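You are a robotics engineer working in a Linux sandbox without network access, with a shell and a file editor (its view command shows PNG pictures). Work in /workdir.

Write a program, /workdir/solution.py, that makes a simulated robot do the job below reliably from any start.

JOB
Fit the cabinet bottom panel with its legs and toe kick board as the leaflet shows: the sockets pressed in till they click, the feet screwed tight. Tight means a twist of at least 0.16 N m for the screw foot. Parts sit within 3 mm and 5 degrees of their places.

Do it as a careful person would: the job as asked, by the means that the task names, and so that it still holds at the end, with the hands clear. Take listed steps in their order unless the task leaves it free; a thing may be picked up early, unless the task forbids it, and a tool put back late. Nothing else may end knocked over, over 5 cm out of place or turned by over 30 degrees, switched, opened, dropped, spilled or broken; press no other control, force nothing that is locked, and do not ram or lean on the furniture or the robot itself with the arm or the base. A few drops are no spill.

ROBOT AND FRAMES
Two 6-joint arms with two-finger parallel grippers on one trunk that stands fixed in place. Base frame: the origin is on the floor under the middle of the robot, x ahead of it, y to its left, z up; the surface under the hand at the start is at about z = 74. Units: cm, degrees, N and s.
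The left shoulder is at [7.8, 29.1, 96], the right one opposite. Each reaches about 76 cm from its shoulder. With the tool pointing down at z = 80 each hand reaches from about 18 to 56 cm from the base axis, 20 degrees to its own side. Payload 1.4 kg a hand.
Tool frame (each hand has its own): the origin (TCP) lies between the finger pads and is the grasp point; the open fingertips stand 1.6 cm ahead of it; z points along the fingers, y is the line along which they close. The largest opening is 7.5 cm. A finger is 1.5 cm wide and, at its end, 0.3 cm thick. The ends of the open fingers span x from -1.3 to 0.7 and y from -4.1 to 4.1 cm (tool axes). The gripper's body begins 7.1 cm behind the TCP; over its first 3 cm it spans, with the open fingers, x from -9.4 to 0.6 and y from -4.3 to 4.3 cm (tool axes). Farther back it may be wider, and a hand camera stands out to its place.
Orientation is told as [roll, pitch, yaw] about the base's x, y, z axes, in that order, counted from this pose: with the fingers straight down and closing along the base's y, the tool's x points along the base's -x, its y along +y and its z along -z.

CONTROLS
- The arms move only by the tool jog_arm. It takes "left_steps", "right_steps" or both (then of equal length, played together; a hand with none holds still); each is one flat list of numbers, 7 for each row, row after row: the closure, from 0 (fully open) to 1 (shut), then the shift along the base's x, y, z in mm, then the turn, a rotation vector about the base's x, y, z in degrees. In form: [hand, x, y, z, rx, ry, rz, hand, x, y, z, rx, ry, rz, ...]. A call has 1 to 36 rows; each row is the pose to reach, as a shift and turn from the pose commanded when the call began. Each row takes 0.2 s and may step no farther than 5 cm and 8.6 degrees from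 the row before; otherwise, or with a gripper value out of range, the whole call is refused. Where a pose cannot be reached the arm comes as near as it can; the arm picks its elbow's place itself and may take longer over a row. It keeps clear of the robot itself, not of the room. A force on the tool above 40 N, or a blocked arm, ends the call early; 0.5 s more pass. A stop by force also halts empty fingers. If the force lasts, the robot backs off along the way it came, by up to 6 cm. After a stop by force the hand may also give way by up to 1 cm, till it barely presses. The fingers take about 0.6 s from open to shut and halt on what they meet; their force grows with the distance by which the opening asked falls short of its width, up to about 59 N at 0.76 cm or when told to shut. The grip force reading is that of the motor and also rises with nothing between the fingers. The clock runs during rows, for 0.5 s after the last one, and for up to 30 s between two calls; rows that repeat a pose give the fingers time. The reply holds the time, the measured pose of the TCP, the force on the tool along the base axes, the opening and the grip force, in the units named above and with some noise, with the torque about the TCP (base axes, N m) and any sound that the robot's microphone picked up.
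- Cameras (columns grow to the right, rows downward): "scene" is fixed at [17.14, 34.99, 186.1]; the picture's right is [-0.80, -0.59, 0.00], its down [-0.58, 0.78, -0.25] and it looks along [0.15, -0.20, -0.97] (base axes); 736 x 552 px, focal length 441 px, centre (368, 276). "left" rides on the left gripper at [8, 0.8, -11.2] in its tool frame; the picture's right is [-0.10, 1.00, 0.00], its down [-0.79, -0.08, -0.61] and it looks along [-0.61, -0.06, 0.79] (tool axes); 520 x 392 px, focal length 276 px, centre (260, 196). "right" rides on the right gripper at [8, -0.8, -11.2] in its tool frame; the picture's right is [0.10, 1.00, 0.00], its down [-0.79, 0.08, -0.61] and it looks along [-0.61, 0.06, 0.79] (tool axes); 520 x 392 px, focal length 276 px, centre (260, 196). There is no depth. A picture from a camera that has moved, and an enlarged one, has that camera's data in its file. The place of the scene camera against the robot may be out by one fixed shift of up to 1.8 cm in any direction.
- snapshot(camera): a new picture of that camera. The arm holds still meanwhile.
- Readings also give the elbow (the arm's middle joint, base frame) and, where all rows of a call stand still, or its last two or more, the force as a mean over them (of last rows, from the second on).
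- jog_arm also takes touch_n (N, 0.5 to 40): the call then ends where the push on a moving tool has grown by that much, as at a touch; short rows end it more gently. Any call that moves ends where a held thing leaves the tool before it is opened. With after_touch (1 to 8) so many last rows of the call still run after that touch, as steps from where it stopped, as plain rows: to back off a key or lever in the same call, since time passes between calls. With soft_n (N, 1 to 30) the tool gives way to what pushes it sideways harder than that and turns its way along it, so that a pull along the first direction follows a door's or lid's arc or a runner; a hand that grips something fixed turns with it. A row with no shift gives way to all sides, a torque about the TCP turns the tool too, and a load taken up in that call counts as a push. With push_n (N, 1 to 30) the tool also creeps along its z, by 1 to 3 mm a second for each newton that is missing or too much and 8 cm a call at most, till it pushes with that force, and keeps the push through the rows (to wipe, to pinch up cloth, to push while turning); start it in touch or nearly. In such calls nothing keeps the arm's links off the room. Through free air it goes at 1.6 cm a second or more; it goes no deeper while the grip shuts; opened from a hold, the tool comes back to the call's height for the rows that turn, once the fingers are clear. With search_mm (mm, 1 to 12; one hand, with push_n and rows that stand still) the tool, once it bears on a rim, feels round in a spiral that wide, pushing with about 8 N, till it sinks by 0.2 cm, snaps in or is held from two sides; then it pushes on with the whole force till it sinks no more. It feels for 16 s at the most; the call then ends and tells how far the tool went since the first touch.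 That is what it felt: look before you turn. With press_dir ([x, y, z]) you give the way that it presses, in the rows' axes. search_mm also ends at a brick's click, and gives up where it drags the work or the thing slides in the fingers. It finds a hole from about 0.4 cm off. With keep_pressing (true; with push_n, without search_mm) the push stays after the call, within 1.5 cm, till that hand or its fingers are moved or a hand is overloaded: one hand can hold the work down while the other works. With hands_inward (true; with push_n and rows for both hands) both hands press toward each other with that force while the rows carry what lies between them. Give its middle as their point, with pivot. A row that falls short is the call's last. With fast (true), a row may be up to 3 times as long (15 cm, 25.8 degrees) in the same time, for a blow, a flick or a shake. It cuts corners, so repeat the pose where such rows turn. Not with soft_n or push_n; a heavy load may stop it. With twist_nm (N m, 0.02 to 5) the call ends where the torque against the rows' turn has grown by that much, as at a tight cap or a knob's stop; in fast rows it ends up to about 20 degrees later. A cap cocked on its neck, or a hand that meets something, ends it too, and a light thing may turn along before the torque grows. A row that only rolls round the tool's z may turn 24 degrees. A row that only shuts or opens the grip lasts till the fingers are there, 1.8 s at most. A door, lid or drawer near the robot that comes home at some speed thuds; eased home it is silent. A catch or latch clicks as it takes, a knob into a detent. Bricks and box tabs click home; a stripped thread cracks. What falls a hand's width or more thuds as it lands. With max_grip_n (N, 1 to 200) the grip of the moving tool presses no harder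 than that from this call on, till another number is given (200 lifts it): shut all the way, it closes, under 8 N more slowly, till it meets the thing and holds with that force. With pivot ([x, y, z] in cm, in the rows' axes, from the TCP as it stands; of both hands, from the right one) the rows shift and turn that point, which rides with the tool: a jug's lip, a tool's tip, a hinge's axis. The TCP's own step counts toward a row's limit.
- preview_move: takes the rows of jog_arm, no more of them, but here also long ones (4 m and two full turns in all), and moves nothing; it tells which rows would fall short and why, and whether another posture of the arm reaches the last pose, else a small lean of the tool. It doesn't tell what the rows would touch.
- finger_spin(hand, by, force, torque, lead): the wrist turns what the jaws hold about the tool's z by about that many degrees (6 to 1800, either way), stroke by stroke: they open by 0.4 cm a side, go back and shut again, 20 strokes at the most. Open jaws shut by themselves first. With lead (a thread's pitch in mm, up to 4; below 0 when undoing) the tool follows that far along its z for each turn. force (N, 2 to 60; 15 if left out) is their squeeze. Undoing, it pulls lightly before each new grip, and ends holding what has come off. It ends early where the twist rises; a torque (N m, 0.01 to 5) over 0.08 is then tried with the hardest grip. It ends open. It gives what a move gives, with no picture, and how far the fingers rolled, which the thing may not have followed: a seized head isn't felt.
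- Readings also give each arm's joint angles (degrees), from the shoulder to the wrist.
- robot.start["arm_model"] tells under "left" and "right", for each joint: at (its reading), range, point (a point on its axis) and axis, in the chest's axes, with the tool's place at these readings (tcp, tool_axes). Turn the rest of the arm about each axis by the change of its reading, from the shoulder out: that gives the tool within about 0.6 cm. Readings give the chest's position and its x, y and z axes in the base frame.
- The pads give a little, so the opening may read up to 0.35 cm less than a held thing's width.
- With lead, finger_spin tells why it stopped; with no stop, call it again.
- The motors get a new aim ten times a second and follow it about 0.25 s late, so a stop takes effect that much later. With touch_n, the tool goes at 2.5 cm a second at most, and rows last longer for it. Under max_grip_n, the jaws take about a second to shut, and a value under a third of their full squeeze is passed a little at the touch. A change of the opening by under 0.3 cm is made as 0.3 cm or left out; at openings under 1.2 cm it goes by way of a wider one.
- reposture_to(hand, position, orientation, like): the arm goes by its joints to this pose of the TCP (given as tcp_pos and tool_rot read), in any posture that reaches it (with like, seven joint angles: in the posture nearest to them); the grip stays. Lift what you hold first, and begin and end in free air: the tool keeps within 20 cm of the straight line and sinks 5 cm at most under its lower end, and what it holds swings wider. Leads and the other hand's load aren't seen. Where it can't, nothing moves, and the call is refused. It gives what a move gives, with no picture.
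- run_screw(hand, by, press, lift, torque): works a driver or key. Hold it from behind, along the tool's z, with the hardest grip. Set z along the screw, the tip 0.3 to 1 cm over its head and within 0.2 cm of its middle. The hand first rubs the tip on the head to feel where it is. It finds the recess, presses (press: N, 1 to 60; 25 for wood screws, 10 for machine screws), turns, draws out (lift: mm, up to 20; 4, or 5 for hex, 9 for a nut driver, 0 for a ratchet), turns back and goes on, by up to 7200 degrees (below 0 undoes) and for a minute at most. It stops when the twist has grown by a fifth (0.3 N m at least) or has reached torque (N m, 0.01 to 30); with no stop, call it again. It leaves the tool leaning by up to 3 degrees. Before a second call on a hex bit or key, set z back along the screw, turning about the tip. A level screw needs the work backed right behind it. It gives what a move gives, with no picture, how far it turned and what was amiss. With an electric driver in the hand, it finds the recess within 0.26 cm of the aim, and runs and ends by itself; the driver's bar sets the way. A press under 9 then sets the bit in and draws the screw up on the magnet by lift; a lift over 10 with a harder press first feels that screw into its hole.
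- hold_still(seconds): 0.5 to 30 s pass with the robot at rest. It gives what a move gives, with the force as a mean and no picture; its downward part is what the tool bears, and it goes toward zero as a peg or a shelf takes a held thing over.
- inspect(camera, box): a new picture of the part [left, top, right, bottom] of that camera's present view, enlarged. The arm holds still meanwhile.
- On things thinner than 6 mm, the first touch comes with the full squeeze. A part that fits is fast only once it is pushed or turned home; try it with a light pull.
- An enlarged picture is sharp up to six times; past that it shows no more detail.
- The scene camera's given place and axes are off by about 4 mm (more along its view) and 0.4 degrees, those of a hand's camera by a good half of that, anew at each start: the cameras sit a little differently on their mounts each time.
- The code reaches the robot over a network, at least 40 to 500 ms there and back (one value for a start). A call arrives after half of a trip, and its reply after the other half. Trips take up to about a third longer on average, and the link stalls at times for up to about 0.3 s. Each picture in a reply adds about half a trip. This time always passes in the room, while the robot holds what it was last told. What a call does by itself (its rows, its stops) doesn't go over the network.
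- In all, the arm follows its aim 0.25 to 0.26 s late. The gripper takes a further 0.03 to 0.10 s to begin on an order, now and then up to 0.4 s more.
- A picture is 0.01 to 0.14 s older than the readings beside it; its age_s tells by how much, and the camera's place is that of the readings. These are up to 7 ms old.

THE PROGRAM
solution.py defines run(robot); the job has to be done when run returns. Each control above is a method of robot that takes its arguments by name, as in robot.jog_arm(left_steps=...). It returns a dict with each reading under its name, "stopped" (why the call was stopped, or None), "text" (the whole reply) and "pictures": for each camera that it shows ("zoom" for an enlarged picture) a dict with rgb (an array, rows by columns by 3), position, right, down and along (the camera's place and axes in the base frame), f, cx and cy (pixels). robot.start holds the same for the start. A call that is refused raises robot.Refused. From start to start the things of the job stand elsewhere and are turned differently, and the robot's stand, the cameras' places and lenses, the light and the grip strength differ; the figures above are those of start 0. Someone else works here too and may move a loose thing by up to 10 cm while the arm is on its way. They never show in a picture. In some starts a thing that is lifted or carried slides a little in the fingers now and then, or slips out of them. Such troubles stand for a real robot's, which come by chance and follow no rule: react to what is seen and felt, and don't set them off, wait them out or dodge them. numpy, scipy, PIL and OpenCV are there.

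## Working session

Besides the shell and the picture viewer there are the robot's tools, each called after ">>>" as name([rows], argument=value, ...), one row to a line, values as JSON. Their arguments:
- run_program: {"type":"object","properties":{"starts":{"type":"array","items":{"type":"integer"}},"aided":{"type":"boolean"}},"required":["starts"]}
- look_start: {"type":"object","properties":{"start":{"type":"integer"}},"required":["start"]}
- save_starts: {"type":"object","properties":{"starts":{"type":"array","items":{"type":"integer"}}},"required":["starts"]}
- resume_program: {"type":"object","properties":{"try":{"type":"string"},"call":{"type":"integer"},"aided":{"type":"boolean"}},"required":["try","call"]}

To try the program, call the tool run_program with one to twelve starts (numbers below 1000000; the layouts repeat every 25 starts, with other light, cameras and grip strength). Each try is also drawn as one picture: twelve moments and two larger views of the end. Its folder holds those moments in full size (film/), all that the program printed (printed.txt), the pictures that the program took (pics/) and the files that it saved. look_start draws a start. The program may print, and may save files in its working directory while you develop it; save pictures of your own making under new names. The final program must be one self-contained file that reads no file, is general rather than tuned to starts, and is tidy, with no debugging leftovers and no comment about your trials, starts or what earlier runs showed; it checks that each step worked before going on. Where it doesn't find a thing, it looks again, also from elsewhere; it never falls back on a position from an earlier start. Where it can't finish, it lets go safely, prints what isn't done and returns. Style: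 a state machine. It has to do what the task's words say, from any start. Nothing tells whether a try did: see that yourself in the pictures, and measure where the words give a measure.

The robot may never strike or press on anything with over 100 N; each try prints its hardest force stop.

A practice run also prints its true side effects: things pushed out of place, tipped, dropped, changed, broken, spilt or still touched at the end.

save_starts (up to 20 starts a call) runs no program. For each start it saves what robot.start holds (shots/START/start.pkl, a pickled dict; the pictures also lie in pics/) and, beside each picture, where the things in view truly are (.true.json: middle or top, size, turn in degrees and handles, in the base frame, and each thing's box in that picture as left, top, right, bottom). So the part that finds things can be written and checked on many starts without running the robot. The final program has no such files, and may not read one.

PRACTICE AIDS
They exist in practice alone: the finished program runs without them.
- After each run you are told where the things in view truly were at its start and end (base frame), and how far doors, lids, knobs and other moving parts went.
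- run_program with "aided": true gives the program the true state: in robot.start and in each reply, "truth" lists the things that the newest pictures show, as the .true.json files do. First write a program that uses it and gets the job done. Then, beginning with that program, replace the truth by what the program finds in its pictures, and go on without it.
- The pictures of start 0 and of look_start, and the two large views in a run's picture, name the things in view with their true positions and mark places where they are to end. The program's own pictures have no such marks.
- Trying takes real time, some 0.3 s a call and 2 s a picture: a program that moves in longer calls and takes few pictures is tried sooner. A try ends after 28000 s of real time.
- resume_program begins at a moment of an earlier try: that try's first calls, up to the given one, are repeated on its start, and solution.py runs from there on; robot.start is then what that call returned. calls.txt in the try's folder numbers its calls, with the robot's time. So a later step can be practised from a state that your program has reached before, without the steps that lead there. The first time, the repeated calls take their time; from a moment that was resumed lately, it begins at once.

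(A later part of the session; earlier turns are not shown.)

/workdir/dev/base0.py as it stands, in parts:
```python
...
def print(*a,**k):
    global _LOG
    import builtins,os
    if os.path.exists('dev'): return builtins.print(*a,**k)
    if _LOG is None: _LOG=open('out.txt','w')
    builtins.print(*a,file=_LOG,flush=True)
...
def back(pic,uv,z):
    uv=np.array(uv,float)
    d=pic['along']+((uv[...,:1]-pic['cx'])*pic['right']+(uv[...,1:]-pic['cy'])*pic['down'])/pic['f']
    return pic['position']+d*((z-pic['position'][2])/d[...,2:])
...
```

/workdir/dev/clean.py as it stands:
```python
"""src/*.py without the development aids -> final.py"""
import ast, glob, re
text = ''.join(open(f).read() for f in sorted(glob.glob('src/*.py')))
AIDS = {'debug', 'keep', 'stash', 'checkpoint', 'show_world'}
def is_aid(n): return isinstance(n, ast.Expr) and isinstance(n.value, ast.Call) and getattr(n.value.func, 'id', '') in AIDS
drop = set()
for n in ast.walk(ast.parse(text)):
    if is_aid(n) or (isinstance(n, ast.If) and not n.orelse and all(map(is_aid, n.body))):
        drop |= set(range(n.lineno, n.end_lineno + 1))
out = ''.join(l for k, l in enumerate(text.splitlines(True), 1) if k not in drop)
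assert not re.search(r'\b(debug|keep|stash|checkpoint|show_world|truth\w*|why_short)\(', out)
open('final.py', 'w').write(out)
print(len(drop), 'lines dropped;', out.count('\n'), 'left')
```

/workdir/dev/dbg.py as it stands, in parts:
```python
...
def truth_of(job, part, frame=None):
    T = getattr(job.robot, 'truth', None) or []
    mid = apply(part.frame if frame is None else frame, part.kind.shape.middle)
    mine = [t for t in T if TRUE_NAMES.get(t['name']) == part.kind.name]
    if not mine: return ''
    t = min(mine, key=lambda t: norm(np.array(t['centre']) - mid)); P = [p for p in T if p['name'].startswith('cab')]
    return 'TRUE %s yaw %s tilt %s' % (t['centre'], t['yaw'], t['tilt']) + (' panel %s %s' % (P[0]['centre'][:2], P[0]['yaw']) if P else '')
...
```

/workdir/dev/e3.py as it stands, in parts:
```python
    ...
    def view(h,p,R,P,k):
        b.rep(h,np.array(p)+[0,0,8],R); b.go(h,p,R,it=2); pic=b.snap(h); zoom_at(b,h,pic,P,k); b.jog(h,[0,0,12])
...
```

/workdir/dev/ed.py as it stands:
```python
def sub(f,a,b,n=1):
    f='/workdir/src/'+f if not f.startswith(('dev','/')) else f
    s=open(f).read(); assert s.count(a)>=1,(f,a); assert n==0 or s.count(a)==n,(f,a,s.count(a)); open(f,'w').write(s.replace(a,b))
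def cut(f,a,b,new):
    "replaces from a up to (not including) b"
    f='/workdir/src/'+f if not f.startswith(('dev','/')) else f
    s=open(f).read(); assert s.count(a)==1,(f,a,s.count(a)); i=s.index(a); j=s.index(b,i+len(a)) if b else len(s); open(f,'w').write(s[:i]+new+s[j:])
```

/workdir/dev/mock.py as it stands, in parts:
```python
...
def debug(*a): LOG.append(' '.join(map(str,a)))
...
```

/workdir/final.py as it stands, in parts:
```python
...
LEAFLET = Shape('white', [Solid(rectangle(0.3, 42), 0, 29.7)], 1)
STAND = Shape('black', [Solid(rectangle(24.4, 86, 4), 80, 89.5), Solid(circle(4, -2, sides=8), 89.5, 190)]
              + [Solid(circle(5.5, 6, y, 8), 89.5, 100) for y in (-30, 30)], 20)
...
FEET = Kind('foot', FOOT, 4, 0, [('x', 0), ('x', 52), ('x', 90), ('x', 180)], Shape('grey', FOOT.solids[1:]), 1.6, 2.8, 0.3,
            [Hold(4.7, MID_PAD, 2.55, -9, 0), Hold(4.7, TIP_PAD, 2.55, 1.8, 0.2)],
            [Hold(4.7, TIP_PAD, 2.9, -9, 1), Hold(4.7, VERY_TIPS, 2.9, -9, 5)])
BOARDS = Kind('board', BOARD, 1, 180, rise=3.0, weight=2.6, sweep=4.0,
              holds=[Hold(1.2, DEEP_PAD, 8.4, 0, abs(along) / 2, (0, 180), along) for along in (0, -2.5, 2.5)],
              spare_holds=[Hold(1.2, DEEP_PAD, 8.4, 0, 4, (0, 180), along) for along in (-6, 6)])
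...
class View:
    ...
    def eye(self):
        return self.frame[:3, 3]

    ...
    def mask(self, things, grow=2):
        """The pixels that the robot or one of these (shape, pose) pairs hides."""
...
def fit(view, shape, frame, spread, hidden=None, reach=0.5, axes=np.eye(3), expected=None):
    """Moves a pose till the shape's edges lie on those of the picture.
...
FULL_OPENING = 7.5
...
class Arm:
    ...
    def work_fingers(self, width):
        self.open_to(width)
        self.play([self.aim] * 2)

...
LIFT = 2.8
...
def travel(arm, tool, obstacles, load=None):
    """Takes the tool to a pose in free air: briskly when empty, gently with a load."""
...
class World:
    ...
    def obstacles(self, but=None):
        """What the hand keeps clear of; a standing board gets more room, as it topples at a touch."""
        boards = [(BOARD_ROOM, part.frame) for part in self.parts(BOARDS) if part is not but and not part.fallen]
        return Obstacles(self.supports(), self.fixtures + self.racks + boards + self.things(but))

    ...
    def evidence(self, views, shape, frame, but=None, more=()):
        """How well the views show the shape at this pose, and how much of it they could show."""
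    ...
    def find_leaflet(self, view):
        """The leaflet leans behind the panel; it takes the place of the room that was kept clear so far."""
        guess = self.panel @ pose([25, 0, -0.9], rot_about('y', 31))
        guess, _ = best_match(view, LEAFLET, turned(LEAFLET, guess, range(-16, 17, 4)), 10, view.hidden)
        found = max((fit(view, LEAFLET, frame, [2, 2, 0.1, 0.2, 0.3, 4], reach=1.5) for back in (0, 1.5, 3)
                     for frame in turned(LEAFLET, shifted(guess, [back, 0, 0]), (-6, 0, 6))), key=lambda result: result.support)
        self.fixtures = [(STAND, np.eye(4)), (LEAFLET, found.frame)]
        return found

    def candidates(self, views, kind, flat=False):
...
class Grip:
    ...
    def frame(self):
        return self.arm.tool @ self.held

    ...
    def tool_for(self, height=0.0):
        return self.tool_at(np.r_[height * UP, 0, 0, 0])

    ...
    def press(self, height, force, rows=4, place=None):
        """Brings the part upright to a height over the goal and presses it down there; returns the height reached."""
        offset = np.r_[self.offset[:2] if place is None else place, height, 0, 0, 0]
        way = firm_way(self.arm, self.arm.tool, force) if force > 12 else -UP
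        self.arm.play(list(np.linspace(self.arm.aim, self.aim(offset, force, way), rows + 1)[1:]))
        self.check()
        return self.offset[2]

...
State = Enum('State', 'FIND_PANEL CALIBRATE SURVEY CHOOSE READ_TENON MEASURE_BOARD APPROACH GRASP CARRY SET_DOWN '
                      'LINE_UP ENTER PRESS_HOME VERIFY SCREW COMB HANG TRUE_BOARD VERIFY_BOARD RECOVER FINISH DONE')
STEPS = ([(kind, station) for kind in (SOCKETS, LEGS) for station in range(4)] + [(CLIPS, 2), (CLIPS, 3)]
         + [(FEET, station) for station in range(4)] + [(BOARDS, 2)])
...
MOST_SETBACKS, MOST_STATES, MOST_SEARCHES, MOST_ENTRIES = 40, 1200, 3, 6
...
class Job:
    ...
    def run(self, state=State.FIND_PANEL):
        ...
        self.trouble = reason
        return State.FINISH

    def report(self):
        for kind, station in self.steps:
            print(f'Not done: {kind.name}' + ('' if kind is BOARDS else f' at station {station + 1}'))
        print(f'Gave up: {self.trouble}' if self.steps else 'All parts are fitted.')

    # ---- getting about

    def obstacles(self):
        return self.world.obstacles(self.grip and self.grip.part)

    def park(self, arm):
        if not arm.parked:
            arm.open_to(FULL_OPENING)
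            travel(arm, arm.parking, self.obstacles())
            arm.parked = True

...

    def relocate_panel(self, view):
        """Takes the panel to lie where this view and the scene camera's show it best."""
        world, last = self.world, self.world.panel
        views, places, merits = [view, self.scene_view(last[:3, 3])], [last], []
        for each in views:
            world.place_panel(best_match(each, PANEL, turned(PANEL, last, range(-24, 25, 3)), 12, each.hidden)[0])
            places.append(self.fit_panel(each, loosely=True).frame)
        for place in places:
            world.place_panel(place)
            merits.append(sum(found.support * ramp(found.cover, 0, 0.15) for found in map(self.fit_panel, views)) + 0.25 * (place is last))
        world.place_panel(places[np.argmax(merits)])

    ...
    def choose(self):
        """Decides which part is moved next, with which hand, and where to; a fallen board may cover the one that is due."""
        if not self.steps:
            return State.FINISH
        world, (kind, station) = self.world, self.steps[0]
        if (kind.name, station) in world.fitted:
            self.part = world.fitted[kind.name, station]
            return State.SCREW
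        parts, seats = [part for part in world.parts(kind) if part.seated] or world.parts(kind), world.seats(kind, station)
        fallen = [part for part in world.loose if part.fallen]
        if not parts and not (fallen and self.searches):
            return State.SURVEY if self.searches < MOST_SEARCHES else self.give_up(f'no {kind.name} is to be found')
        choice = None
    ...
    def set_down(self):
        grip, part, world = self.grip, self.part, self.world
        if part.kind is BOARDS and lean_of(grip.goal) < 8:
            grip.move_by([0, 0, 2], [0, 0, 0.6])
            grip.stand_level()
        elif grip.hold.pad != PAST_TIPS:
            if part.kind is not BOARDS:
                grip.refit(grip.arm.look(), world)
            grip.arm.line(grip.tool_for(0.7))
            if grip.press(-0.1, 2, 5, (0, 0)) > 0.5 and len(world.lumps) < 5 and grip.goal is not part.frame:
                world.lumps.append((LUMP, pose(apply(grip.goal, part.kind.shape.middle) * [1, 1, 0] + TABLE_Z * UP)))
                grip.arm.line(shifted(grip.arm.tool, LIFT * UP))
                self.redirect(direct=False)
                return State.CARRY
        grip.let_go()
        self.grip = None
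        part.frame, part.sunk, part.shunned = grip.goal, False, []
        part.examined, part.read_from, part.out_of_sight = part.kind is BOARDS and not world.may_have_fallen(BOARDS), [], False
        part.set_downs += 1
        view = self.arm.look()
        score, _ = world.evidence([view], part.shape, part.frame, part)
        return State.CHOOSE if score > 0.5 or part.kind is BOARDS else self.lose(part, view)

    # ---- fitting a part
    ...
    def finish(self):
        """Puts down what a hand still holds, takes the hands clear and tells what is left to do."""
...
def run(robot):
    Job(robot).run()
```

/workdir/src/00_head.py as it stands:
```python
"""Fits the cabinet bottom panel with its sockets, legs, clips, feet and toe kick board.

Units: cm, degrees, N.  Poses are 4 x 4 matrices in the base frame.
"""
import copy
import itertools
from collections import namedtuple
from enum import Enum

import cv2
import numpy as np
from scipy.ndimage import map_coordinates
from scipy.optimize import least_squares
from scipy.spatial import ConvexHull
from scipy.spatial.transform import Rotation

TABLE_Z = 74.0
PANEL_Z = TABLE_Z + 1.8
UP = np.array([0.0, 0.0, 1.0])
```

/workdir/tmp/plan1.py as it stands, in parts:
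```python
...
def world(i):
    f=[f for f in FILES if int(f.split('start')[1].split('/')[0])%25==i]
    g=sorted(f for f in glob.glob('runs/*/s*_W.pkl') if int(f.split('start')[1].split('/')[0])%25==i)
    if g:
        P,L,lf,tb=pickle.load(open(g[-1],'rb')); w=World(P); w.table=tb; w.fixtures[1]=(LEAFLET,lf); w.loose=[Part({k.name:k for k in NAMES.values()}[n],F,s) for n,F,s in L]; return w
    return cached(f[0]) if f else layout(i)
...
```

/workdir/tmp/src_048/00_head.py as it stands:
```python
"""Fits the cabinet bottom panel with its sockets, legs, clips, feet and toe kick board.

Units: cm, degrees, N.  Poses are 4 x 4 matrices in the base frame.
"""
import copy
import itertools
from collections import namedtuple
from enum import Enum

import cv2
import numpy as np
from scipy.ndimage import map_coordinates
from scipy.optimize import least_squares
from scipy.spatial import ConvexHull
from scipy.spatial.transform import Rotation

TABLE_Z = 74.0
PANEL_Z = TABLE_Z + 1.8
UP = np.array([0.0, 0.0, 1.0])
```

```bash
cd /workdir; sed -n '1400,1692p' final.py; cat dev/mock.py; cat dev/ed.py
```

```text
                           'clip': ([x, y, 2.6], [180]), 'foot': ([x, y, 7], range(0, 360, 30)),
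                           'board': ([x - EYE_X - PIN_Y, 0, 0], [-90])}[kind.name]
        return self.panel @ pose(place, rot_about('z', headings))

    def on_table(self, points):
        cells = np.clip((points - self.grid[0, 0])[..., :2] / CELL, 0, np.array(self.table.shape) - 1).astype(int)
        return self.table[cells[..., 0], cells[..., 1]].all(-1)

    def free_places(self, part, sole, lasting, gap):
        """Level places near the middle for a part's sole, with a gap to all others; lasting: not on or behind the panel."""
        long = part.kind is BOARDS
        places = apply(self.panel, [[x, y, -1.8] for x in np.arange(-15.5, 8 if lasting else 21, 2.5) for y in np.arange(-45, 46, 2.5)])
        frames = pose(places[:, None], rot_about('z', np.arange(0, 180, 15) if long else [0])).reshape(-1, 4, 4)
        points = apply(frames, sole)
        level = (clearance(points + UP, 0, self.supports() + self.lumps) > 1.2) & self.on_table(points)
        for support, frame in self.supports():
            if long != (support is SLAB) and (long or not lasting):
                inside = (abs(apply(inv(frame) @ frames, sole / 2)[..., :2]) < (support.size[:2] / 2 - 0.5 if long else 6)).all((1, 2))
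                frames[inside, 2, 3] += 1.8
                level |= inside
        frames = frames[level & (clearance(points + UP, 0, self.lumps) > 0)]
        if not len(frames):
            return []
        body = np.concatenate([sole + height * UP for height in np.linspace(1, part.kind.shape.size[2], 3)])
        room = clearance(apply(frames, body), gap, self.obstacles(part).others + [(ASSEMBLY, self.panel)] * lasting)
        frames = frames[room > 0]
        costs, chosen = norm(frames[:, :2, 3] - self.panel[:2, 3] * [0.9, 0.6]) / 8 - room[room > 0], []
        while len(chosen) < (36 if long else 8) and np.isfinite(costs).any():
            chosen.append(frames[costs.argmin()])
            costs[norm(frames[:, :3, 3] - chosen[-1][:3, 3]) + 25 * norm(frames[:, :3, 0] - chosen[-1][:3, 0]) < (14 if long else 9)] = np.inf
        return chosen

    def stops(self, part, lasting=False, gap=2):
        """Poses in which a part can rest for a while; a fallen board may also be laid on its back."""
        shape, lean, lying = part.kind.shape, lean_of(part.frame), rot_about('x', 90)
        if part.kind is BOARDS:
            edge, headings = np.c_[np.linspace(-16, 16, 13), np.zeros((13, 2))], (0, 180)
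            ways = [(edge, [np.eye(3)])] + [(np.concatenate([edge + [0, y, 0] for y in (-4, 0, 4)]), [lying])] * bool(part.fallen)
        else:
            radius, headings = norm((shape.corners - shape.middle)[:, :2 if lean < 20 else 3]).max(), range(0, 360, 30)
            leans = [np.eye(3)] + [part.frame[:3, :3]] * bool(20 < lean < 150) + [lying] * bool(lean > 110)
            ways = [(np.c_[circle(radius, sides=8), np.zeros(8)], leans)]
        return [shape.resting(frame[:3, :3] @ rot_about('z', heading) @ axes, frame[:3, 3]) for sole, leans in ways
                for frame in self.free_places(part, sole, lasting, gap) for axes in leans for heading in headings]

    def slides(self, part):
        """Poses close by, with room all round, to which a part on the table can be dragged."""
        frames = np.array([shifted(part.frame, [*shift, 0]) for reach in (1.5, 2.5, 4) for shift in circle(reach, sides=12)])
        points = apply(frames, part.kind.shape.points[::3])
        free = clearance(points, 0, self.supports() + self.obstacles(part).others + self.lumps) > 0.8
        return [] if part.sunk else list(frames[free & self.on_table(points)])

    def best_move(self, arms, parts, seats, held=None, direct=True):
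        """The part that is best fitted next, and its next carry; None where there is no way."""
        for effort in range(3):
            moves = [(part, choose_move(arms, part, seats, self.stops(part) if effort else [], self.obstacles(part),
                                        direct and not part.needs_stop, self.slides(part) if effort > 1 else None, held))
                     for part in parts]
            best = min(((part, move) for part, move in moves if move), key=lambda pair: pair[1].cost, default=None)
            if best and best[1].cost < (REGRIP_COST + 3, 22, np.inf)[effort]:
                break
        return best

    def best_lift(self, arms, board):
        """The like for a fallen board.

        One that lies on its brackets rocks on them as the fingers shut, so it is taken to lie with a long edge raised:
        if possible, the top one.
        """
        seats = self.seats(BOARDS, 2)
        if not board.face_down:
            return self.best_move(arms, [board], seats)
        best, pivot = (np.inf, board.frame, None), pose([0, 2.8, 4.8])
        for extra, frame in ((0, board.frame), (15, flipped(board.frame, 'y'))):
            rock = max(-66 - np.degrees(np.arctan2(frame[2, 1], frame[2, 2])), 0)
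            board.frame = frame @ pivot @ turn('x', rock) @ inv(pivot)
            choice = rock < 32 and self.best_move(arms, [board], seats)
            if choice and choice[1].cost + extra < best[0]:
                best = choice[1].cost + extra, board.frame, choice
        board.frame = best[1]
        return best[2]

    def aside(self, arms, part, obstacles, held=None):
        """A carry that takes a part to a handier place, or None."""
        for gap, slides in itertools.product((7, 4, 2) if part.kind is BOARDS else (2,), (None, [])):
            stops = [stop for stop in self.stops(part, True, gap) if norm(stop[:2, 3] - part.frame[:2, 3]) > 8]
            move = stops and choose_move(arms, part, stops, [], obstacles, slides=slides, held=held)
            if move:
                return move._replace(final=False)
        return None

    def endangered(self, arms, part):
        """Whether the legs, once they stand on the panel, will keep the hands from a part."""
        if part.kind is SOCKETS or apply(inv(self.panel), part.middle)[0] < 5:
            return False
        later = self.aside(arms, part, Obstacles(self.supports(), self.fixtures + [(ASSEMBLY, self.panel)]))
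        if not later or later.cost <= 5:
            return not later
        now = self.aside(arms, part, Obstacles(self.supports(), self.fixtures))
        return bool(now) and later.cost > now.cost + 1


# ---------------------------------------------------------------- working with a held part

# How a part goes in: how high over its seat it meets the rim, below which height it is in, the force that takes it
# that far, the headings in which it can be dipped in, from where to where it is slid then, and its leading point.
Entry = namedtuple('Entry', 'touch inside force headings slide tip', defaults=(range(0, 360, 30), (-0.35, 0.9), (0, 0, 0)))
ENTRIES = {'socket': Entry(0.9, 0.58, 11), 'leg': Entry(1.6, 1.1, 5, range(45, 360, 90)),
           'clip': Entry(6.0, 5.4, 3, slide=(0.7, -1.2)), 'foot': Entry(1.6, 1.41, 5, slide=(-0.5, 0.9)),
           'board': Entry(1.4, 1.0, 1.5, tip=(0, PIN_Y, 2.75))}
DIP = 9.0
MOST_SAG = np.repeat([0.4, 1.0], 3)
PIN_GAP = 1.28                                          # from a pin to the middle of the eye that it touches
FINE_LEG = Shape('black', LEG.solids, 0.1)


def grips_something(arm, hold):
    return -0.45 < arm.width - hold.width < 0.25


def without_spin(frame, former):
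    """The pose with the turn about its own axis that it had before."""
    return frame @ turn('z', -rotvec(former[:3, :3].T @ frame[:3, :3])[2])


def read_tenon(view, frame, hidden):
    """A standing leg's pose, turned as its square tenon shows."""
    frame, _ = best_match(view, LEG, [frame], 1.5, hidden)
    frame = fit(view, LEG, frame, [1, 1, 0.2, 2, 2, 8], hidden).frame
    return max((fit(view, FINE_LEG, frame @ turn('z', angle), [0.2, 0.2, 0.2, 1, 1, 20], hidden, 0.25, frame[:3, :3])
                for angle in range(0, 90, 15)), key=lambda result: result.support)


class Grip:
    """A part in a hand, and the pose to which it is being worked."""

    def __init__(self, move, part):
        self.arm, self.hold, self.part, self.goal = move.arm, move.hold, part, move.target
        self.entry, self.arm.clicked = ENTRIES[part.kind.name], False
        self.arm.weight, self.arm.balance = part.kind.weight, apply(inv(move.grip), part.kind.shape.middle)
        planned, self.tip, self.phase, self.mishaps = inv(move.grip), pose(self.entry.tip), 0, 0
        self.sag = np.zeros(6)
        self.held = self.trusted = shifted(planned, step_between(planned, inv(self.arm.tool) @ part.frame)[:3] * [1, 0, 1])

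    @property
    def frame(self):
        return self.arm.tool @ self.held

    @property
    def offset(self):
        """Shift and turn from the goal to the part, at its leading point."""
        return step_between(self.goal @ self.tip, self.frame @ self.tip)

    @property
    def load(self):
        return apply(self.held, np.concatenate([shape.points[::8] for shape, _ in self.part.things]))

    @property
    def place(self):
        """The shift from the goal to the part, in the goal's axes."""
        return self.offset[:3] @ self.goal[:3, :3]

    def tool_at(self, offset):
        return nudged(self.goal @ self.tip, offset) @ inv(self.held @ self.tip)

    def tool_for(self, height=0.0):
        return self.tool_at(np.r_[height * UP, 0, 0, 0])

    def tool_by(self, place):
        """The tool pose to ask for, so that the part comes to a place given in the goal's axes."""
        return self.tool_at(np.r_[self.goal[:3, :3] @ place, 0, 0, 0] - self.sag)

    def move_by(self, *places):
        """Takes the part through free air to these places, and learns at each by how much the arm misses it."""
        for place in places:
            self.arm.line(self.tool_by(place))
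            miss = self.offset - np.r_[self.goal[:3, :3] @ place, 0, 0, 0]
            self.sag = np.clip(self.sag + 0.4 * miss, -MOST_SAG, MOST_SAG)
        self.check()

    def push(self, places, forces, point=None):
        """Takes the part through places while it is pushed with forces at a point of it, all in the goal's axes."""
        point, tools = self.entry.tip if point is None else point, map(self.tool_by, places)
        self.arm.play([self.arm.aim_for(tool, self.goal[:3, :3] @ force, apply(tool @ self.held, point))
                       for tool, force in zip(tools, forces)])
        self.check()

    def stand_level(self):
        """Presses the board's lower edge down at its goal's height and takes from that how high and how level it lies in the fingers."""
        for _ in range(4):
            place = self.place * [1, 1, 0]
            self.push([place] * 6, np.outer([0, 1, 2, 3, 4, 4], -UP), np.zeros(3))
            error = step_between(np.eye(4), inv(self.goal) @ self.frame) * [0, 0, 1, 0, 1, 0]
            self.held = self.trusted = inv(self.arm.tool) @ self.goal @ nudged(inv(self.goal) @ self.frame, -error)
            if abs(error[2]) < 0.4 and abs(error[4]) < 1.5:
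                return
        raise Setback('the board does not stand level')

    def check(self):
        if not grips_something(self.arm, self.hold):
            raise Setback(f'the {self.part.kind.name} is not in the fingers')

    def refit(self, view, world, doubtful=False):
        """Takes from the hand's picture how the part lies in the fingers; a large slide counts only where it shows plainly."""
        tool, kind, guess = self.arm.tool, self.part.kind, self.frame
        hidden = world.hiding(view, kind.shape, guess, self.part)
        tight, loose = (fit(view, kind.shape, guess, spread, hidden, reach, tool[:3, :3], tool @ self.trusted)
                        for spread, reach in (([0.2, 0.15, 0.2, 1, 1, 3], 0.5), ([1, 0.3, 1, 3, 15, 10], 1.3)))
        lead = 0.06 if loose.support > 0.8 or doubtful else 0.25
        slid = loose.support > tight.support + lead + 0.3 * ramp(loose.cover, 0.4, 0.15)
        found = loose if slid else tight
        if found.support > 0.3:
            self.held = inv(tool) @ (found.frame if kind.period else without_spin(found.frame, guess))
            self.trusted = self.held if slid or found.cover > 0.55 else self.trusted

    def aim(self, offset, force, way=-UP):
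        tool = self.tool_at(np.asarray(offset, float))
        return self.arm.aim_for(tool, force * way, (tool @ self.held @ self.tip)[:3, 3])

    def work(self, offsets, forces):
        """Takes the part through these offsets from the goal while it is pressed down with these forces."""
        self.arm.play([self.aim(offset, force) for offset, force in zip(offsets, forces)], joint_step=3.5)
        self.check()

    def press(self, height, force, rows=4, place=None):
        """Brings the part upright to a height over the goal and presses it down there; returns the height reached."""
        offset = np.r_[self.offset[:2] if place is None else place, height, 0, 0, 0]
        way = firm_way(self.arm, self.arm.tool, force) if force > 12 else -UP
        self.arm.play(list(np.linspace(self.arm.aim, self.aim(offset, force, way), rows + 1)[1:]))
        self.check()
        return self.offset[2]

    def feel_rim(self, place):
        """Rests the part on the rim beside the hole and takes the goal's height from that; False if it is in already."""
        entry = self.entry
        self.work([np.r_[place[:2], entry.touch + up, 0, 0, 0] for up in (0.5, 0.5, 0.5, 0.3, 0, 0, 0, 0, 0)],
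                  np.array([0, 0, 0, 0, 0.1, 0.4, 0.7, 1, 1]) * entry.force)
        error = self.offset - np.r_[place[:2], entry.touch, 0, 0, 0]
        if error[2] < -0.7 or error[:3] @ unit(place) < -0.4:
            return False
        self.goal = shifted(self.goal, error[2] * UP)
        self.work([np.r_[place[:2], entry.touch + 0.6, 0, 0, 0]] * 2 + [np.r_[0, 0, entry.touch + 0.6, 0, 0, 0]] * 2, [0] * 4)
        return True

    def swings(self):
        """Whether the part follows a swing to either side; one that is caught in its hole does not."""
        middle, swing, ends = self.offset, np.r_[1.1 * self.goal[:3, 0], 0, 0, 0], []
        for side in (1, -1, 0):
            self.work([middle + side * swing] * 4, [0] * 4)
            ends.append(self.place[0])
        return ends[0] - ends[1] > 1.0

    def dips(self, obstacles):
        """The directions in which the arm has the reach and the room to dip the part, the best first."""
        arm, ways = self.arm, (self.goal[:3, :3] @ rot_about('z', list(self.entry.headings)))[:, :, 0]
        tools = np.array([self.tool_at(np.r_[self.entry.touch * UP, DIP * np.cross(UP, way)]) for way in ways])
        gaps = clearance(*robot_points(arm.side, tools, self.hold.width), obstacles.supports + obstacles.others)
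        outward = ways @ unit(arm.tool[:3, 0] * [-1, -1, 0])
        costs = 4 * ramp(joint_margin(arm.joints_near(tools)), 28, 8) + 4 * ramp(gaps, 0.4, -0.4) - 0.6 * abs(outward) - 0.2 * outward
        return ways[np.argsort(costs)[:(costs < costs.min() + 1.5).sum()]]

    def spiral(self, radii, forces, yaw, count):
        """Rubs the part over the rim in a spiral, from the first radius and force to the second, and ends in the middle.

        The force swells and ebbs on the way, since friction holds the soft arm back.
        """
        angle, height = np.radians(45) * np.arange(count) + self.phase, self.entry.touch - 0.05
        reach, pushes = np.linspace(*radii, count), np.linspace(*forces, count) * (1 + 0.7 * np.sin(1.7 * angle))
        offsets = np.c_[reach * np.cos(angle), reach * np.sin(angle), np.full(count, height),
                        np.cos(0.6 * angle), np.sin(0.6 * angle), yaw * np.sin(0.77 * angle)]
        self.phase += 2
        self.work([offsets[0], *offsets, *[[0, 0, height, 0, 0, 0]] * 2], [0, *pushes, *[forces[1]] * 2])

    def tilt_in(self, way, yaw):
        """Dips the part's low edge past the rim, slides it up against the far side and rights it there."""
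        lean, (start, end) = DIP * np.cross(UP, way), self.entry.slide
        marks = [(start, 0.6, 0, 0, 0), (start, 0.6, 1, 0, 0), (start, 0.4, 1, 0, 0), (start, 0, 1, 0, 1.5),
                 (end / 3, -0.1, 1, yaw, 1.5), (end, -0.1, 1, -yaw, 1.5), (0.8 * end, -0.1, 0.5, yaw, 2.5),
                 (0.55 * end, -0.1, 0, -yaw, 3), (0.1 * end, -0.1, -0.15, 0, 3)]
        marks = np.array([np.r_[along * way + (self.entry.touch + up) * UP, tilt * lean + spin * UP, force]
                          for along, up, tilt, spin, force in marks])
        rows = np.concatenate([marks[:1]] + [np.linspace(a, b, 4)[1:] for a, b in zip(marks, marks[1:])])
        self.work(rows[:, :6], rows[:, 6])

    def take_anew(self):
        """Lets a part that is jammed in its hole right itself between the fingers."""
        height = self.press(self.offset[2], 0)
        self.arm.work_fingers(self.hold.width + 0.8)
        self.arm.work_fingers(0)
        self.held = self.trusted = inv(self.arm.tool) @ shifted(self.goal, height / 2 * UP)
        self.check()

    def lower(self):
# kinematic mock: mock.py STASH SEED FAILRATE
exec(open('dev/lib.py').read())
rng=np.random.default_rng(int(sys.argv[2])); RATE=float(sys.argv[3]); LOG=[]
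def bad(k=1): return rng.random()<RATE*k
def debug(*a): LOG.append(' '.join(map(str,a)))
class Mock:
    class Refused(Exception): pass
    def __init__(s):
        s.T={n:linkage(sd,joints_for(sd,pose([8,55*sd,100],tool_axes(85*sd))))[0] for n,sd in(('left',1),('right',-1))}; s.w={'left':7.5,'right':7.5}; s.start=s.reply(); s.snap=False; s.tw=0.1
    def reply(s,**k):
        d=dict(stopped=None,text='',**k)
        for n,T in s.T.items():
            d[n+'_tcp_pos']=T[:3,3]; d[n+'_tool_rot']=Rotation.from_matrix(T[:3,:3]@FINGERS_DOWN).as_euler('xyz',degrees=True); d[n+'_grip_width']=s.w[n]; d[n+'_wrist_torque']=[0,0,getattr(s,'tw',0)]
        return d
    def jog_arm(s,**k):
        n='left' if 'left_steps' in k else 'right'; R=np.array(k[n+'_steps']).reshape(-1,7); assert len(R)<=36
        lim=3 if k.get('fast') else 1; prev=np.zeros(7)
        for r in R:
            assert norm(r[1:4]-prev[1:4])<=50*lim and norm(rotvec(rot(r[4:])@rot(prev[4:]).T))<=8.6*lim,(r,prev); prev=r
        s.T[n]=nudged(s.T[n],np.r_[R[-1,1:4]/10,R[-1,4:]]); w=7.5*(1-R[-1,0])
        if R[-1,0]==1: w=(0 if bad(.1) else s.w[n] if s.w[n]<.1 else (FEET.holds[0] if J.part in J.world.fitted.values() else J.move.hold).width-.1)
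        s.w[n]=w; d=s.reply(heard='snap' if s.snap else None); s.snap=False
        if bad(.05): d['stopped']='mock stop'
        elif bad(.05): d['text']='hand out of reach'
        if k.get('twist_nm') and rng.random()<.3: d['stopped']='twist'; s.tw=.5
        elif R[-1,0]<1: s.tw=.1
        return d
    def reposture_to(s,hand,position,orientation,like):
        s.T[hand]=pose(position,Rotation.from_euler('xyz',orientation,degrees=True).as_matrix()@FINGERS_DOWN); return s.reply()
    def pic(s,camera):
        C=pose([17,35,186],np.array([[-.8,-.59,0],[-.58,.78,-.25],[.15,-.2,-.97]]).T) if camera=='scene' else s.T[camera]@camera_in_tool(1 if camera=='left' else -1)
        h,w,f=(552,736,441) if camera=='scene' else (392,520,276)
        return dict(rgb=np.full((h,w,3),128,'uint8'),position=C[:3,3],right=C[:3,0],down=C[:3,1],along=C[:3,2],f=f,cx=w/2,cy=h/2)
    def snapshot(s,camera): return s.reply(pictures={camera:s.pic(camera)})
    def inspect(s,camera,box): return s.reply(pictures={'zoom':s.pic(camera)})
M=Mock()
def fit(view,shape,frame,spread,hidden=None,reach=.5,axes=None,expected=None):
    if bad(.5): return Fit(frame,np.eye(6),.1,1,.1)
    return Fit(nudged(frame,rng.normal(size=6)*np.minimum(spread,1)*(.03+bad()*.5)),100*np.eye(6),.9,1,.9)
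def match(view,shape,frame,reach,hidden): return (.1 if bad(.5) else .9),np.zeros(2)
def best_match(view,shape,frames,reach,hidden): return frames[0 if len(frames)>30 else len(frames)//2],(.1 if bad(.5) else .9)
_aim=Arm.aim_for
def aim_for(self,tool,force,point):
    if force[2]<-20 and not bad(2): M.snap=True
    return _aim(self,shifted(tool,UP*.6*(force[2]<-1.9 and bad())),force*0,point)
_press=Grip.press
def press(self,height,force,rows=4,place=None):
    if force>=3 and force==self.entry.force and not bad(3): height=min(height,self.entry.inside-.15)
    return _press(self,height,force,rows,place)
Grip.press=press
_push=Grip.push
def push(self,places,forces,point=None):
    _push(self,places,forces,point)
    if len(places)==12 and not bad(3): _push(self,[[places[0][0],0,.6]],[np.zeros(3)])
Grip.push=push
_facing=World.facing
World.facing=lambda s,v,b,f:(b.frame,0 if bad(3) else 1)
Arm.aim_for=aim_for; Arm.order_for=lambda s,a:a
LOST=[]; _lose=Job.lose
def lose(self,part,view=None):
    if part in self.world.loose: LOST.append(part)
    return _lose(self,part,view)
Job.lose=lose
def update(self,views):
    while LOST and not bad():
        p=LOST.pop(); self.loose.append(Part(p.kind,HOME[p.kind.name].pop(0) if p.frame[2,3]>77 and HOME[p.kind.name] else p.frame))
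World.update=update
J=revive(M,sys.argv[1]); J.scene.look()
HOME={k.name:[p.frame for p in J.world.parts(k)] for k in ALL_KINDS.values()}
for a in J.arms: M.T[a.name]=linkage(a.side,a.aim)[0]; a.take(M.reply())
import traceback,collections
try: J.run(State.CHOOSE)
except Exception: print('\n'.join(LOG[-8:])); traceback.print_exc()
print(dict(collections.Counter(l.split()[1] for l in LOG if l.startswith('=='))),J.setbacks)
open('tmp/mock%s.log'%sys.argv[2],'w').write('\n'.join(LOG))
for l in LOG:
    if 'Traceback' in l: print(l[-900:])
def sub(f,a,b,n=1):
    f='/workdir/src/'+f if not f.startswith(('dev','/')) else f
    s=open(f).read(); assert s.count(a)>=1,(f,a); assert n==0 or s.count(a)==n,(f,a,s.count(a)); open(f,'w').write(s.replace(a,b))
def cut(f,a,b,new):
    "replaces from a up to (not including) b"
    f='/workdir/src/'+f if not f.startswith(('dev','/')) else f
    s=open(f).read(); assert s.count(a)==1,(f,a,s.count(a)); i=s.index(a); j=s.index(b,i+len(a)) if b else len(s); open(f,'w').write(s[:i]+new+s[j:])
```

```bash
cd /workdir; grep -n "ConvexHull" -r src dev | head; grep -n "weight" src/70_job.py; grep -n "point\b" src/70_job.py | sed -n 1,40p; grep -n -A6 "def fit_panel" src/70_job.py; grep -n "find_leaflet" -r src dev/*.py; grep -n -B1 -A22 "def run(self" src/70_job.py; grep -n -A18 "def finish" src/70_job.py; cat dev/lib.py | head -20
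```

```text
src/00_head.py:14:from scipy.spatial import ConvexHull
584:                score, weight = world.evidence([view], part.shape, part.frame, part)
585:                debug('  verify %.2f %.2f' % (score, weight), part.middle, truth_of(self, part))
764:        self.grip, arm.weight, shut = None, 0.0, arm.closure == 1
28:            checkpoint(self, state)
68:    def look_at(self, point, distances=(34, 40), slant=20, bearing=None, across=np.zeros(3)):
69:        """A hand camera's view of a point, about slant degrees off the vertical; None if neither hand gets there.
73:        for arm in sorted(self.calibrated, key=lambda arm: -arm.side * point[1] - 10 * (arm is self.arm)):
74:            tools = viewpoints(arm, point, distances, self.obstacles(), TABLE_Z + 16)
77:                rays = cameras[:, :3, 3] - point
87:    def scene_view(self, point):
88:        """The scene camera's enlarged view round a point, with the arms marked as hiding things."""
89:        view = self.scene.zoom(point, 44)
203:        for count, point in enumerate(sorted(points, key=lambda point: norm(point - start))):
206:            view = self.look_at(point, (26, 32), 25 + 8 * self.searches, 100 * self.searches + 180 * count + 90)
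226:        point, choices, others = apply(part.frame, [0, 0, 1.5]), [], world.things(part) + world.supports()
229:            tools = viewpoints(arm, point, (20, 25, 30, 36), self.obstacles(), TABLE_Z + 9)
231:                slant = np.degrees(np.arccos(unit(eye - point)[2]))
233:                choices.append((max(52 - slant, 0) + abs(arm.joints_near(tool) - arm.joints).max() / 10 + norm(eye - point) / 5 + 25 * blocked.sum()
608:        hold, point = FEET.holds[0], part.frame[:3, 3]
655:        tool, point = arm.tool, pose(foot[:3, 3])
657:            arm.play([arm.aim_for(point @ turn('z', -angle) @ inv(point) @ tool, -min(4 * angle, 8) * UP, foot[:3, 3])])
94:    def fit_panel(self, view, loosely=False, shape=PANEL):
95-        """The panel in a view, close to where it is taken to lie."""
96-        things = self.world.things(self.grip and self.grip.part) + ([(self.part.kind.shape, self.grip.frame)] if self.grip else [])
97-        spread, reach = ([1, 1, 0.2, 0.25, 0.25, 3], 1.2) if loosely else ([0.3, 0.3, 0.2, 0.25, 0.25, 0.5], 0.7)
98-        found = fit(view, shape, self.world.panel, spread, view.mask(things, 3), reach)
99-        debug('  panel', step_between(self.world.panel, found.frame), '%.2f %.2f %.2f' % found[2:], 'WIDE' * loosely)
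100-        keep('panel', view, [(PANEL, found.frame)], view.mask(things, 3))
src/65_world.py:147:    def find_leaflet(self, view):
src/70_job.py:199:            world.find_leaflet(views[-1])
24-
25:    def run(self, state=State.FIND_PANEL):
26-        for count in itertools.count():
27-            debug('==', state.name, self.steps[:1] and (self.steps[0][0].name, self.steps[0][1]))
28-            checkpoint(self, state)
29-            if state is State.DONE:
30-                return
31-            if count == MOST_STATES:
32-                state = self.give_up('it takes too many tries')
33-            try:
34-                state = getattr(self, state.name.lower())()
35-            except (Setback, self.robot.Refused, ValueError, IndexError) as trouble:
36-                debug('SETBACK', trouble, '' if isinstance(trouble, (Setback, self.robot.Refused)) else __import__('traceback').format_exc())
37-                self.setbacks += 1
38-                if state is State.FINISH:
39-                    self.report()
40-                    return
41-                state = State.RECOVER if self.setbacks < MOST_SETBACKS else self.give_up(str(trouble))
42-
43-    def give_up(self, reason):
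44-        self.trouble = reason
45-        return State.FINISH
46-
47-    def report(self):
786:    def finish(self):
787-        """Puts down what a hand still holds, takes the hands clear and tells what is left to do."""
788-        if self.grip:
789-            grip, self.grip.goal = self.grip, self.part.frame
790-            travel(grip.arm, grip.tool_for(LIFT), self.obstacles(), grip.load)
791-            grip.press(0, 2, 8, (0, 0))
792-            grip.let_go()
793-            self.grip = None
794-        if self.world:
795-            for arm in self.arms:
796-                self.park(arm)
797-        self.report()
798-        return State.DONE
799-
800-
801-def run(robot):
802-    Job(robot).run()
import os,glob,json,pickle,sys,time
os.chdir('/workdir'); sys.path.insert(0,'tmp')
for _f in sorted(glob.glob('src/*.py')): exec(compile(open(_f).read(),_f,'exec'))
np.set_printoptions(precision=2,suppress=True,linewidth=170)
from mont import mont
def load(f):
    d=json.load(open(f[:-4]+'.json')); d['rgb']=cv2.imread(f)[...,::-1].copy(); return d
def guess_white(rgb):
    im=rgb.reshape(-1,3).astype(float)+1; a=np.log(im[:,0]/im[:,1]);b=np.log(im[:,2]/im[:,1])
    wood=(b<-.2)&(b>-.55)&(a>.02)&(a<.25)&(im.mean(1)>55)
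    return np.percentile(im[wood],60,axis=0)/(np.exp([.18,0,-.33])*.70)
def overlay(view,items,k=2,box=None,gam=.6,hidden=None):
    im=(255*(view.rgb/255)**gam).astype('uint8')[...,::-1].copy()
    if hidden is not None: im[hidden>0,0]=160
    o=np.zeros(2)
    if box is not None:
        o=np.array(box[:2],int); im=cv2.warpAffine(im,np.float32([[1,0,-o[0]],[0,1,-o[1]]]),(int(box[2]-box[0]),int(box[3]-box[1])))
    im=cv2.resize(im,None,fx=k,fy=k,interpolation=cv2.INTER_CUBIC)
    for sh,T in items:
        P,_,ol=sh.seen_from(apply(inv(T),view.eye))
```

```bash
cd /workdir; python - <<'EOF'
exec(open('dev/ed.py').read())
sub('00_head.py','from scipy.spatial import ConvexHull\n','')
sub('70_job.py',"""                score, weight = world.evidence([view], part.shape, part.frame, part)
                debug('  verify %.2f %.2f' % (score, weight), part.middle, truth_of(self, part))
""","""                score, _ = world.evidence([view], part.shape, part.frame, part)
                debug('  verify %.2f' % score, part.middle, truth_of(self, part))
""")
sub('70_job.py',"hold, point = FEET.holds[0], part.frame[:3, 3]","hold = FEET.holds[0]")
cut('70_job.py',"        found = fit(view, shape, self.world.panel, spread, view.mask(things, 3), reach)\n","\n    def relocate_panel","        return fit(view, shape, self.world.panel, spread, view.mask(things, 3), reach)\n")
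sub('65_world.py',"""        self.fixtures = [(STAND, np.eye(4)), (LEAFLET, found.frame)]
        return found
""","""        self.fixtures = [(STAND, np.eye(4)), (LEAFLET, found.frame)]
""")
cut('70_job.py',"                if state is State.FINISH:\n","    # ---- getting about","""                if state in ENDING:
                    state = ENDING[ENDING.index(state) + 1]
                else:
                    state = State.RECOVER if self.setbacks < MOST_SETBACKS else self.give_up(str(trouble))

    def give_up(self, reason):
        self.trouble = reason
        return State.PUT_BACK if self.grip else State.WITHDRAW

""")
cut('70_job.py',"    def finish(self):\n","\n\ndef run(robot)",'''    def put_back(self):
        """Takes the part that a hand still holds to where it came from."""
        grip = self.grip
        grip.goal = self.part.frame
        travel(grip.arm, grip.tool_for(LIFT), self.obstacles(), grip.load)
        grip.press(0, 2, 8, (0, 0))
        return State.LET_GO

    def lower(self):
        """Sets it down where it is, if it can't be taken back."""
        self.grip.lower()
        return State.LET_GO

    def let_go(self):
        grip, self.grip = self.grip, None
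        grip.let_go()
        return State.WITHDRAW

    def withdraw(self):
        for arm in self.arms if self.world else ():
            self.park(arm)
        return State.REPORT

    def report(self):
        for kind, station in self.steps:
            print(f'Not done: {kind.name}' + ('' if kind is BOARDS else f' at station {station + 1}'))
        print(f'Gave up: {self.trouble}' if self.steps else 'All parts are fitted.')
        return State.DONE
''')
sub('70_job.py',"""        if not self.steps:
            return State.FINISH
""","""        if not self.steps:
            return State.WITHDRAW
""")
sub('70_job.py',"""                      'LINE_UP ENTER PRESS_HOME VERIFY SCREW COMB HANG TRUE_BOARD VERIFY_BOARD RECOVER FINISH DONE')
""","""                      'LINE_UP ENTER PRESS_HOME VERIFY SCREW COMB HANG TRUE_BOARD VERIFY_BOARD RECOVER '
                      'PUT_BACK LOWER LET_GO WITHDRAW REPORT DONE')
ENDING = [State.PUT_BACK, State.LOWER, State.LET_GO, State.WITHDRAW, State.REPORT]
""")
EOF
grep -n "FINISH" -r src dev/*.py; grep -n -B3 -A3 "point" src/70_job.py | sed -n '/def screw/,/def tighten/p' | head; python dev/clean.py; python dev/unused.py final.py | grep -v "^method Job"; sed -n '/^State = /,/getting about/p' final.py; sed -n '/def fit_panel/,/def relocate/p' final.py; ls runs/047_start312/*_J.pkl | head -3
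```

```text
57 lines dropped; 2474 left
undefined []
State = Enum('State', 'FIND_PANEL CALIBRATE SURVEY CHOOSE READ_TENON MEASURE_BOARD APPROACH GRASP CARRY SET_DOWN '
                      'LINE_UP ENTER PRESS_HOME VERIFY SCREW COMB HANG TRUE_BOARD VERIFY_BOARD RECOVER '
                      'PUT_BACK LOWER LET_GO WITHDRAW REPORT DONE')
ENDING = [State.PUT_BACK, State.LOWER, State.LET_GO, State.WITHDRAW, State.REPORT]
STEPS = ([(kind, station) for kind in (SOCKETS, LEGS) for station in range(4)] + [(CLIPS, 2), (CLIPS, 3)]
         + [(FEET, station) for station in range(4)] + [(BOARDS, 2)])
UNDERNEATH = {'leg': 'socket', 'clip': 'leg', 'foot': 'leg'}
MOST_SETBACKS, MOST_STATES, MOST_SEARCHES, MOST_ENTRIES = 40, 1200, 3, 6
TIGHT_TWIST = 0.4


class Job:
    """The state machine: each state is a method that returns the next state."""

    def __init__(self, robot):
        self.robot, self.scene = robot, SceneCamera(robot)
        self.arms = [Arm(robot, 'left'), Arm(robot, 'right')]
        self.world, self.steps, self.calibrated = None, list(STEPS), []
        self.arm, self.part, self.move, self.grip = self.arms[0], None, None, None
        self.searches, self.entries, self.setbacks, self.trouble = 0, 0, 0, ''
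        self.lost_at, self.views = None, []

    def run(self, state=State.FIND_PANEL):
        for count in itertools.count():
            if state is State.DONE:
                return
            if count == MOST_STATES:
                state = self.give_up('it takes too many tries')
            try:
                state = getattr(self, state.name.lower())()
            except (Setback, self.robot.Refused, ValueError, IndexError) as trouble:
                self.setbacks += 1
                if state in ENDING:
                    state = ENDING[ENDING.index(state) + 1]
                else:
                    state = State.RECOVER if self.setbacks < MOST_SETBACKS else self.give_up(str(trouble))

    def give_up(self, reason):
        self.trouble = reason
        return State.PUT_BACK if self.grip else State.WITHDRAW

    # ---- getting about
    def fit_panel(self, view, loosely=False, shape=PANEL):
        """The panel in a view, close to where it is taken to lie."""
        things = self.world.things(self.grip and self.grip.part) + ([(self.part.kind.shape, self.grip.frame)] if self.grip else [])
        spread, reach = ([1, 1, 0.2, 0.25, 0.25, 3], 1.2) if loosely else ([0.3, 0.3, 0.2, 0.25, 0.25, 0.5], 0.7)
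        return fit(view, shape, self.world.panel, spread, view.mask(things, 3), reach)

    def relocate_panel(self, view):
runs/047_start312/s0049_J.pkl
runs/047_start312/s0067_J.pkl
runs/047_start312/s0084_J.pkl
```

```bash
cd /workdir; python - <<'EOF'
exec(open('dev/ed.py').read())
sub('70_job.py',"""    def withdraw(self):
        for arm""","""    def withdraw(self):
        if self.arm.closure == 1:
            self.arm.work_fingers(min(self.arm.width + 1.5, FULL_OPENING))
        for arm""")
EOF
nproc; for a in "1 0.02" "2 0.3" "3 0.5" "4 0.7"; do (timeout 280 python dev/mock.py runs/047_start312/s0049_J.pkl $a 2>&1 | tail -4 | cut -c1-600) & done; wait
```

```text
2
Not done: foot at station 4
Not done: board
Gave up: the leg is lost
{'CHOOSE': 33, 'APPROACH': 30, 'SURVEY': 22, 'GRASP': 13, 'RECOVER': 17, 'CARRY': 9, 'LINE_UP': 17, 'ENTER': 16, 'PRESS_HOME': 10, 'VERIFY': 5, 'SET_DOWN': 2, 'READ_TENON': 3, 'WITHDRAW': 1, 'REPORT': 1, 'DONE': 1} 40
```

```bash
cd /workdir; sed -e 's/^import traceback,collections/import traceback,collections; MOST_STATES=int(sys.argv[4])\nif len(sys.argv)>5:\n    def _pb(self): raise Setback("x")\n    Job.put_back=_pb/' dev/mock.py > dev/mock2.py; (timeout 100 python dev/mock2.py runs/047_start312/s0049_J.pkl 1 0.0 4 2>&1 | tail -2 | cut -c1-600) & (timeout 100 python dev/mock2.py runs/047_start312/s0049_J.pkl 2 0.0 4 1 2>&1 | tail -2 | cut -c1-600); wait; python dev/clean.py; python dev/unused.py final.py | grep -v "^method Job"; cp final.py solution.py; python -m py_compile solution.py && echo ok; cp -r src tmp/src_049
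```

```text
Gave up: it takes too many tries
{'CHOOSE': 1, 'APPROACH': 1, 'GRASP': 1, 'CARRY': 1, 'LINE_UP': 1, 'LOWER': 1, 'LET_GO': 1, 'WITHDRAW': 1, 'REPORT': 1, 'DONE': 1} 1
Gave up: it takes too many tries
{'CHOOSE': 1, 'APPROACH': 1, 'GRASP': 1, 'CARRY': 1, 'LINE_UP': 1, 'LET_GO': 1, 'WITHDRAW': 1, 'REPORT': 1, 'DONE': 1} 0
57 lines dropped; 2476 left
undefined []
ok
```

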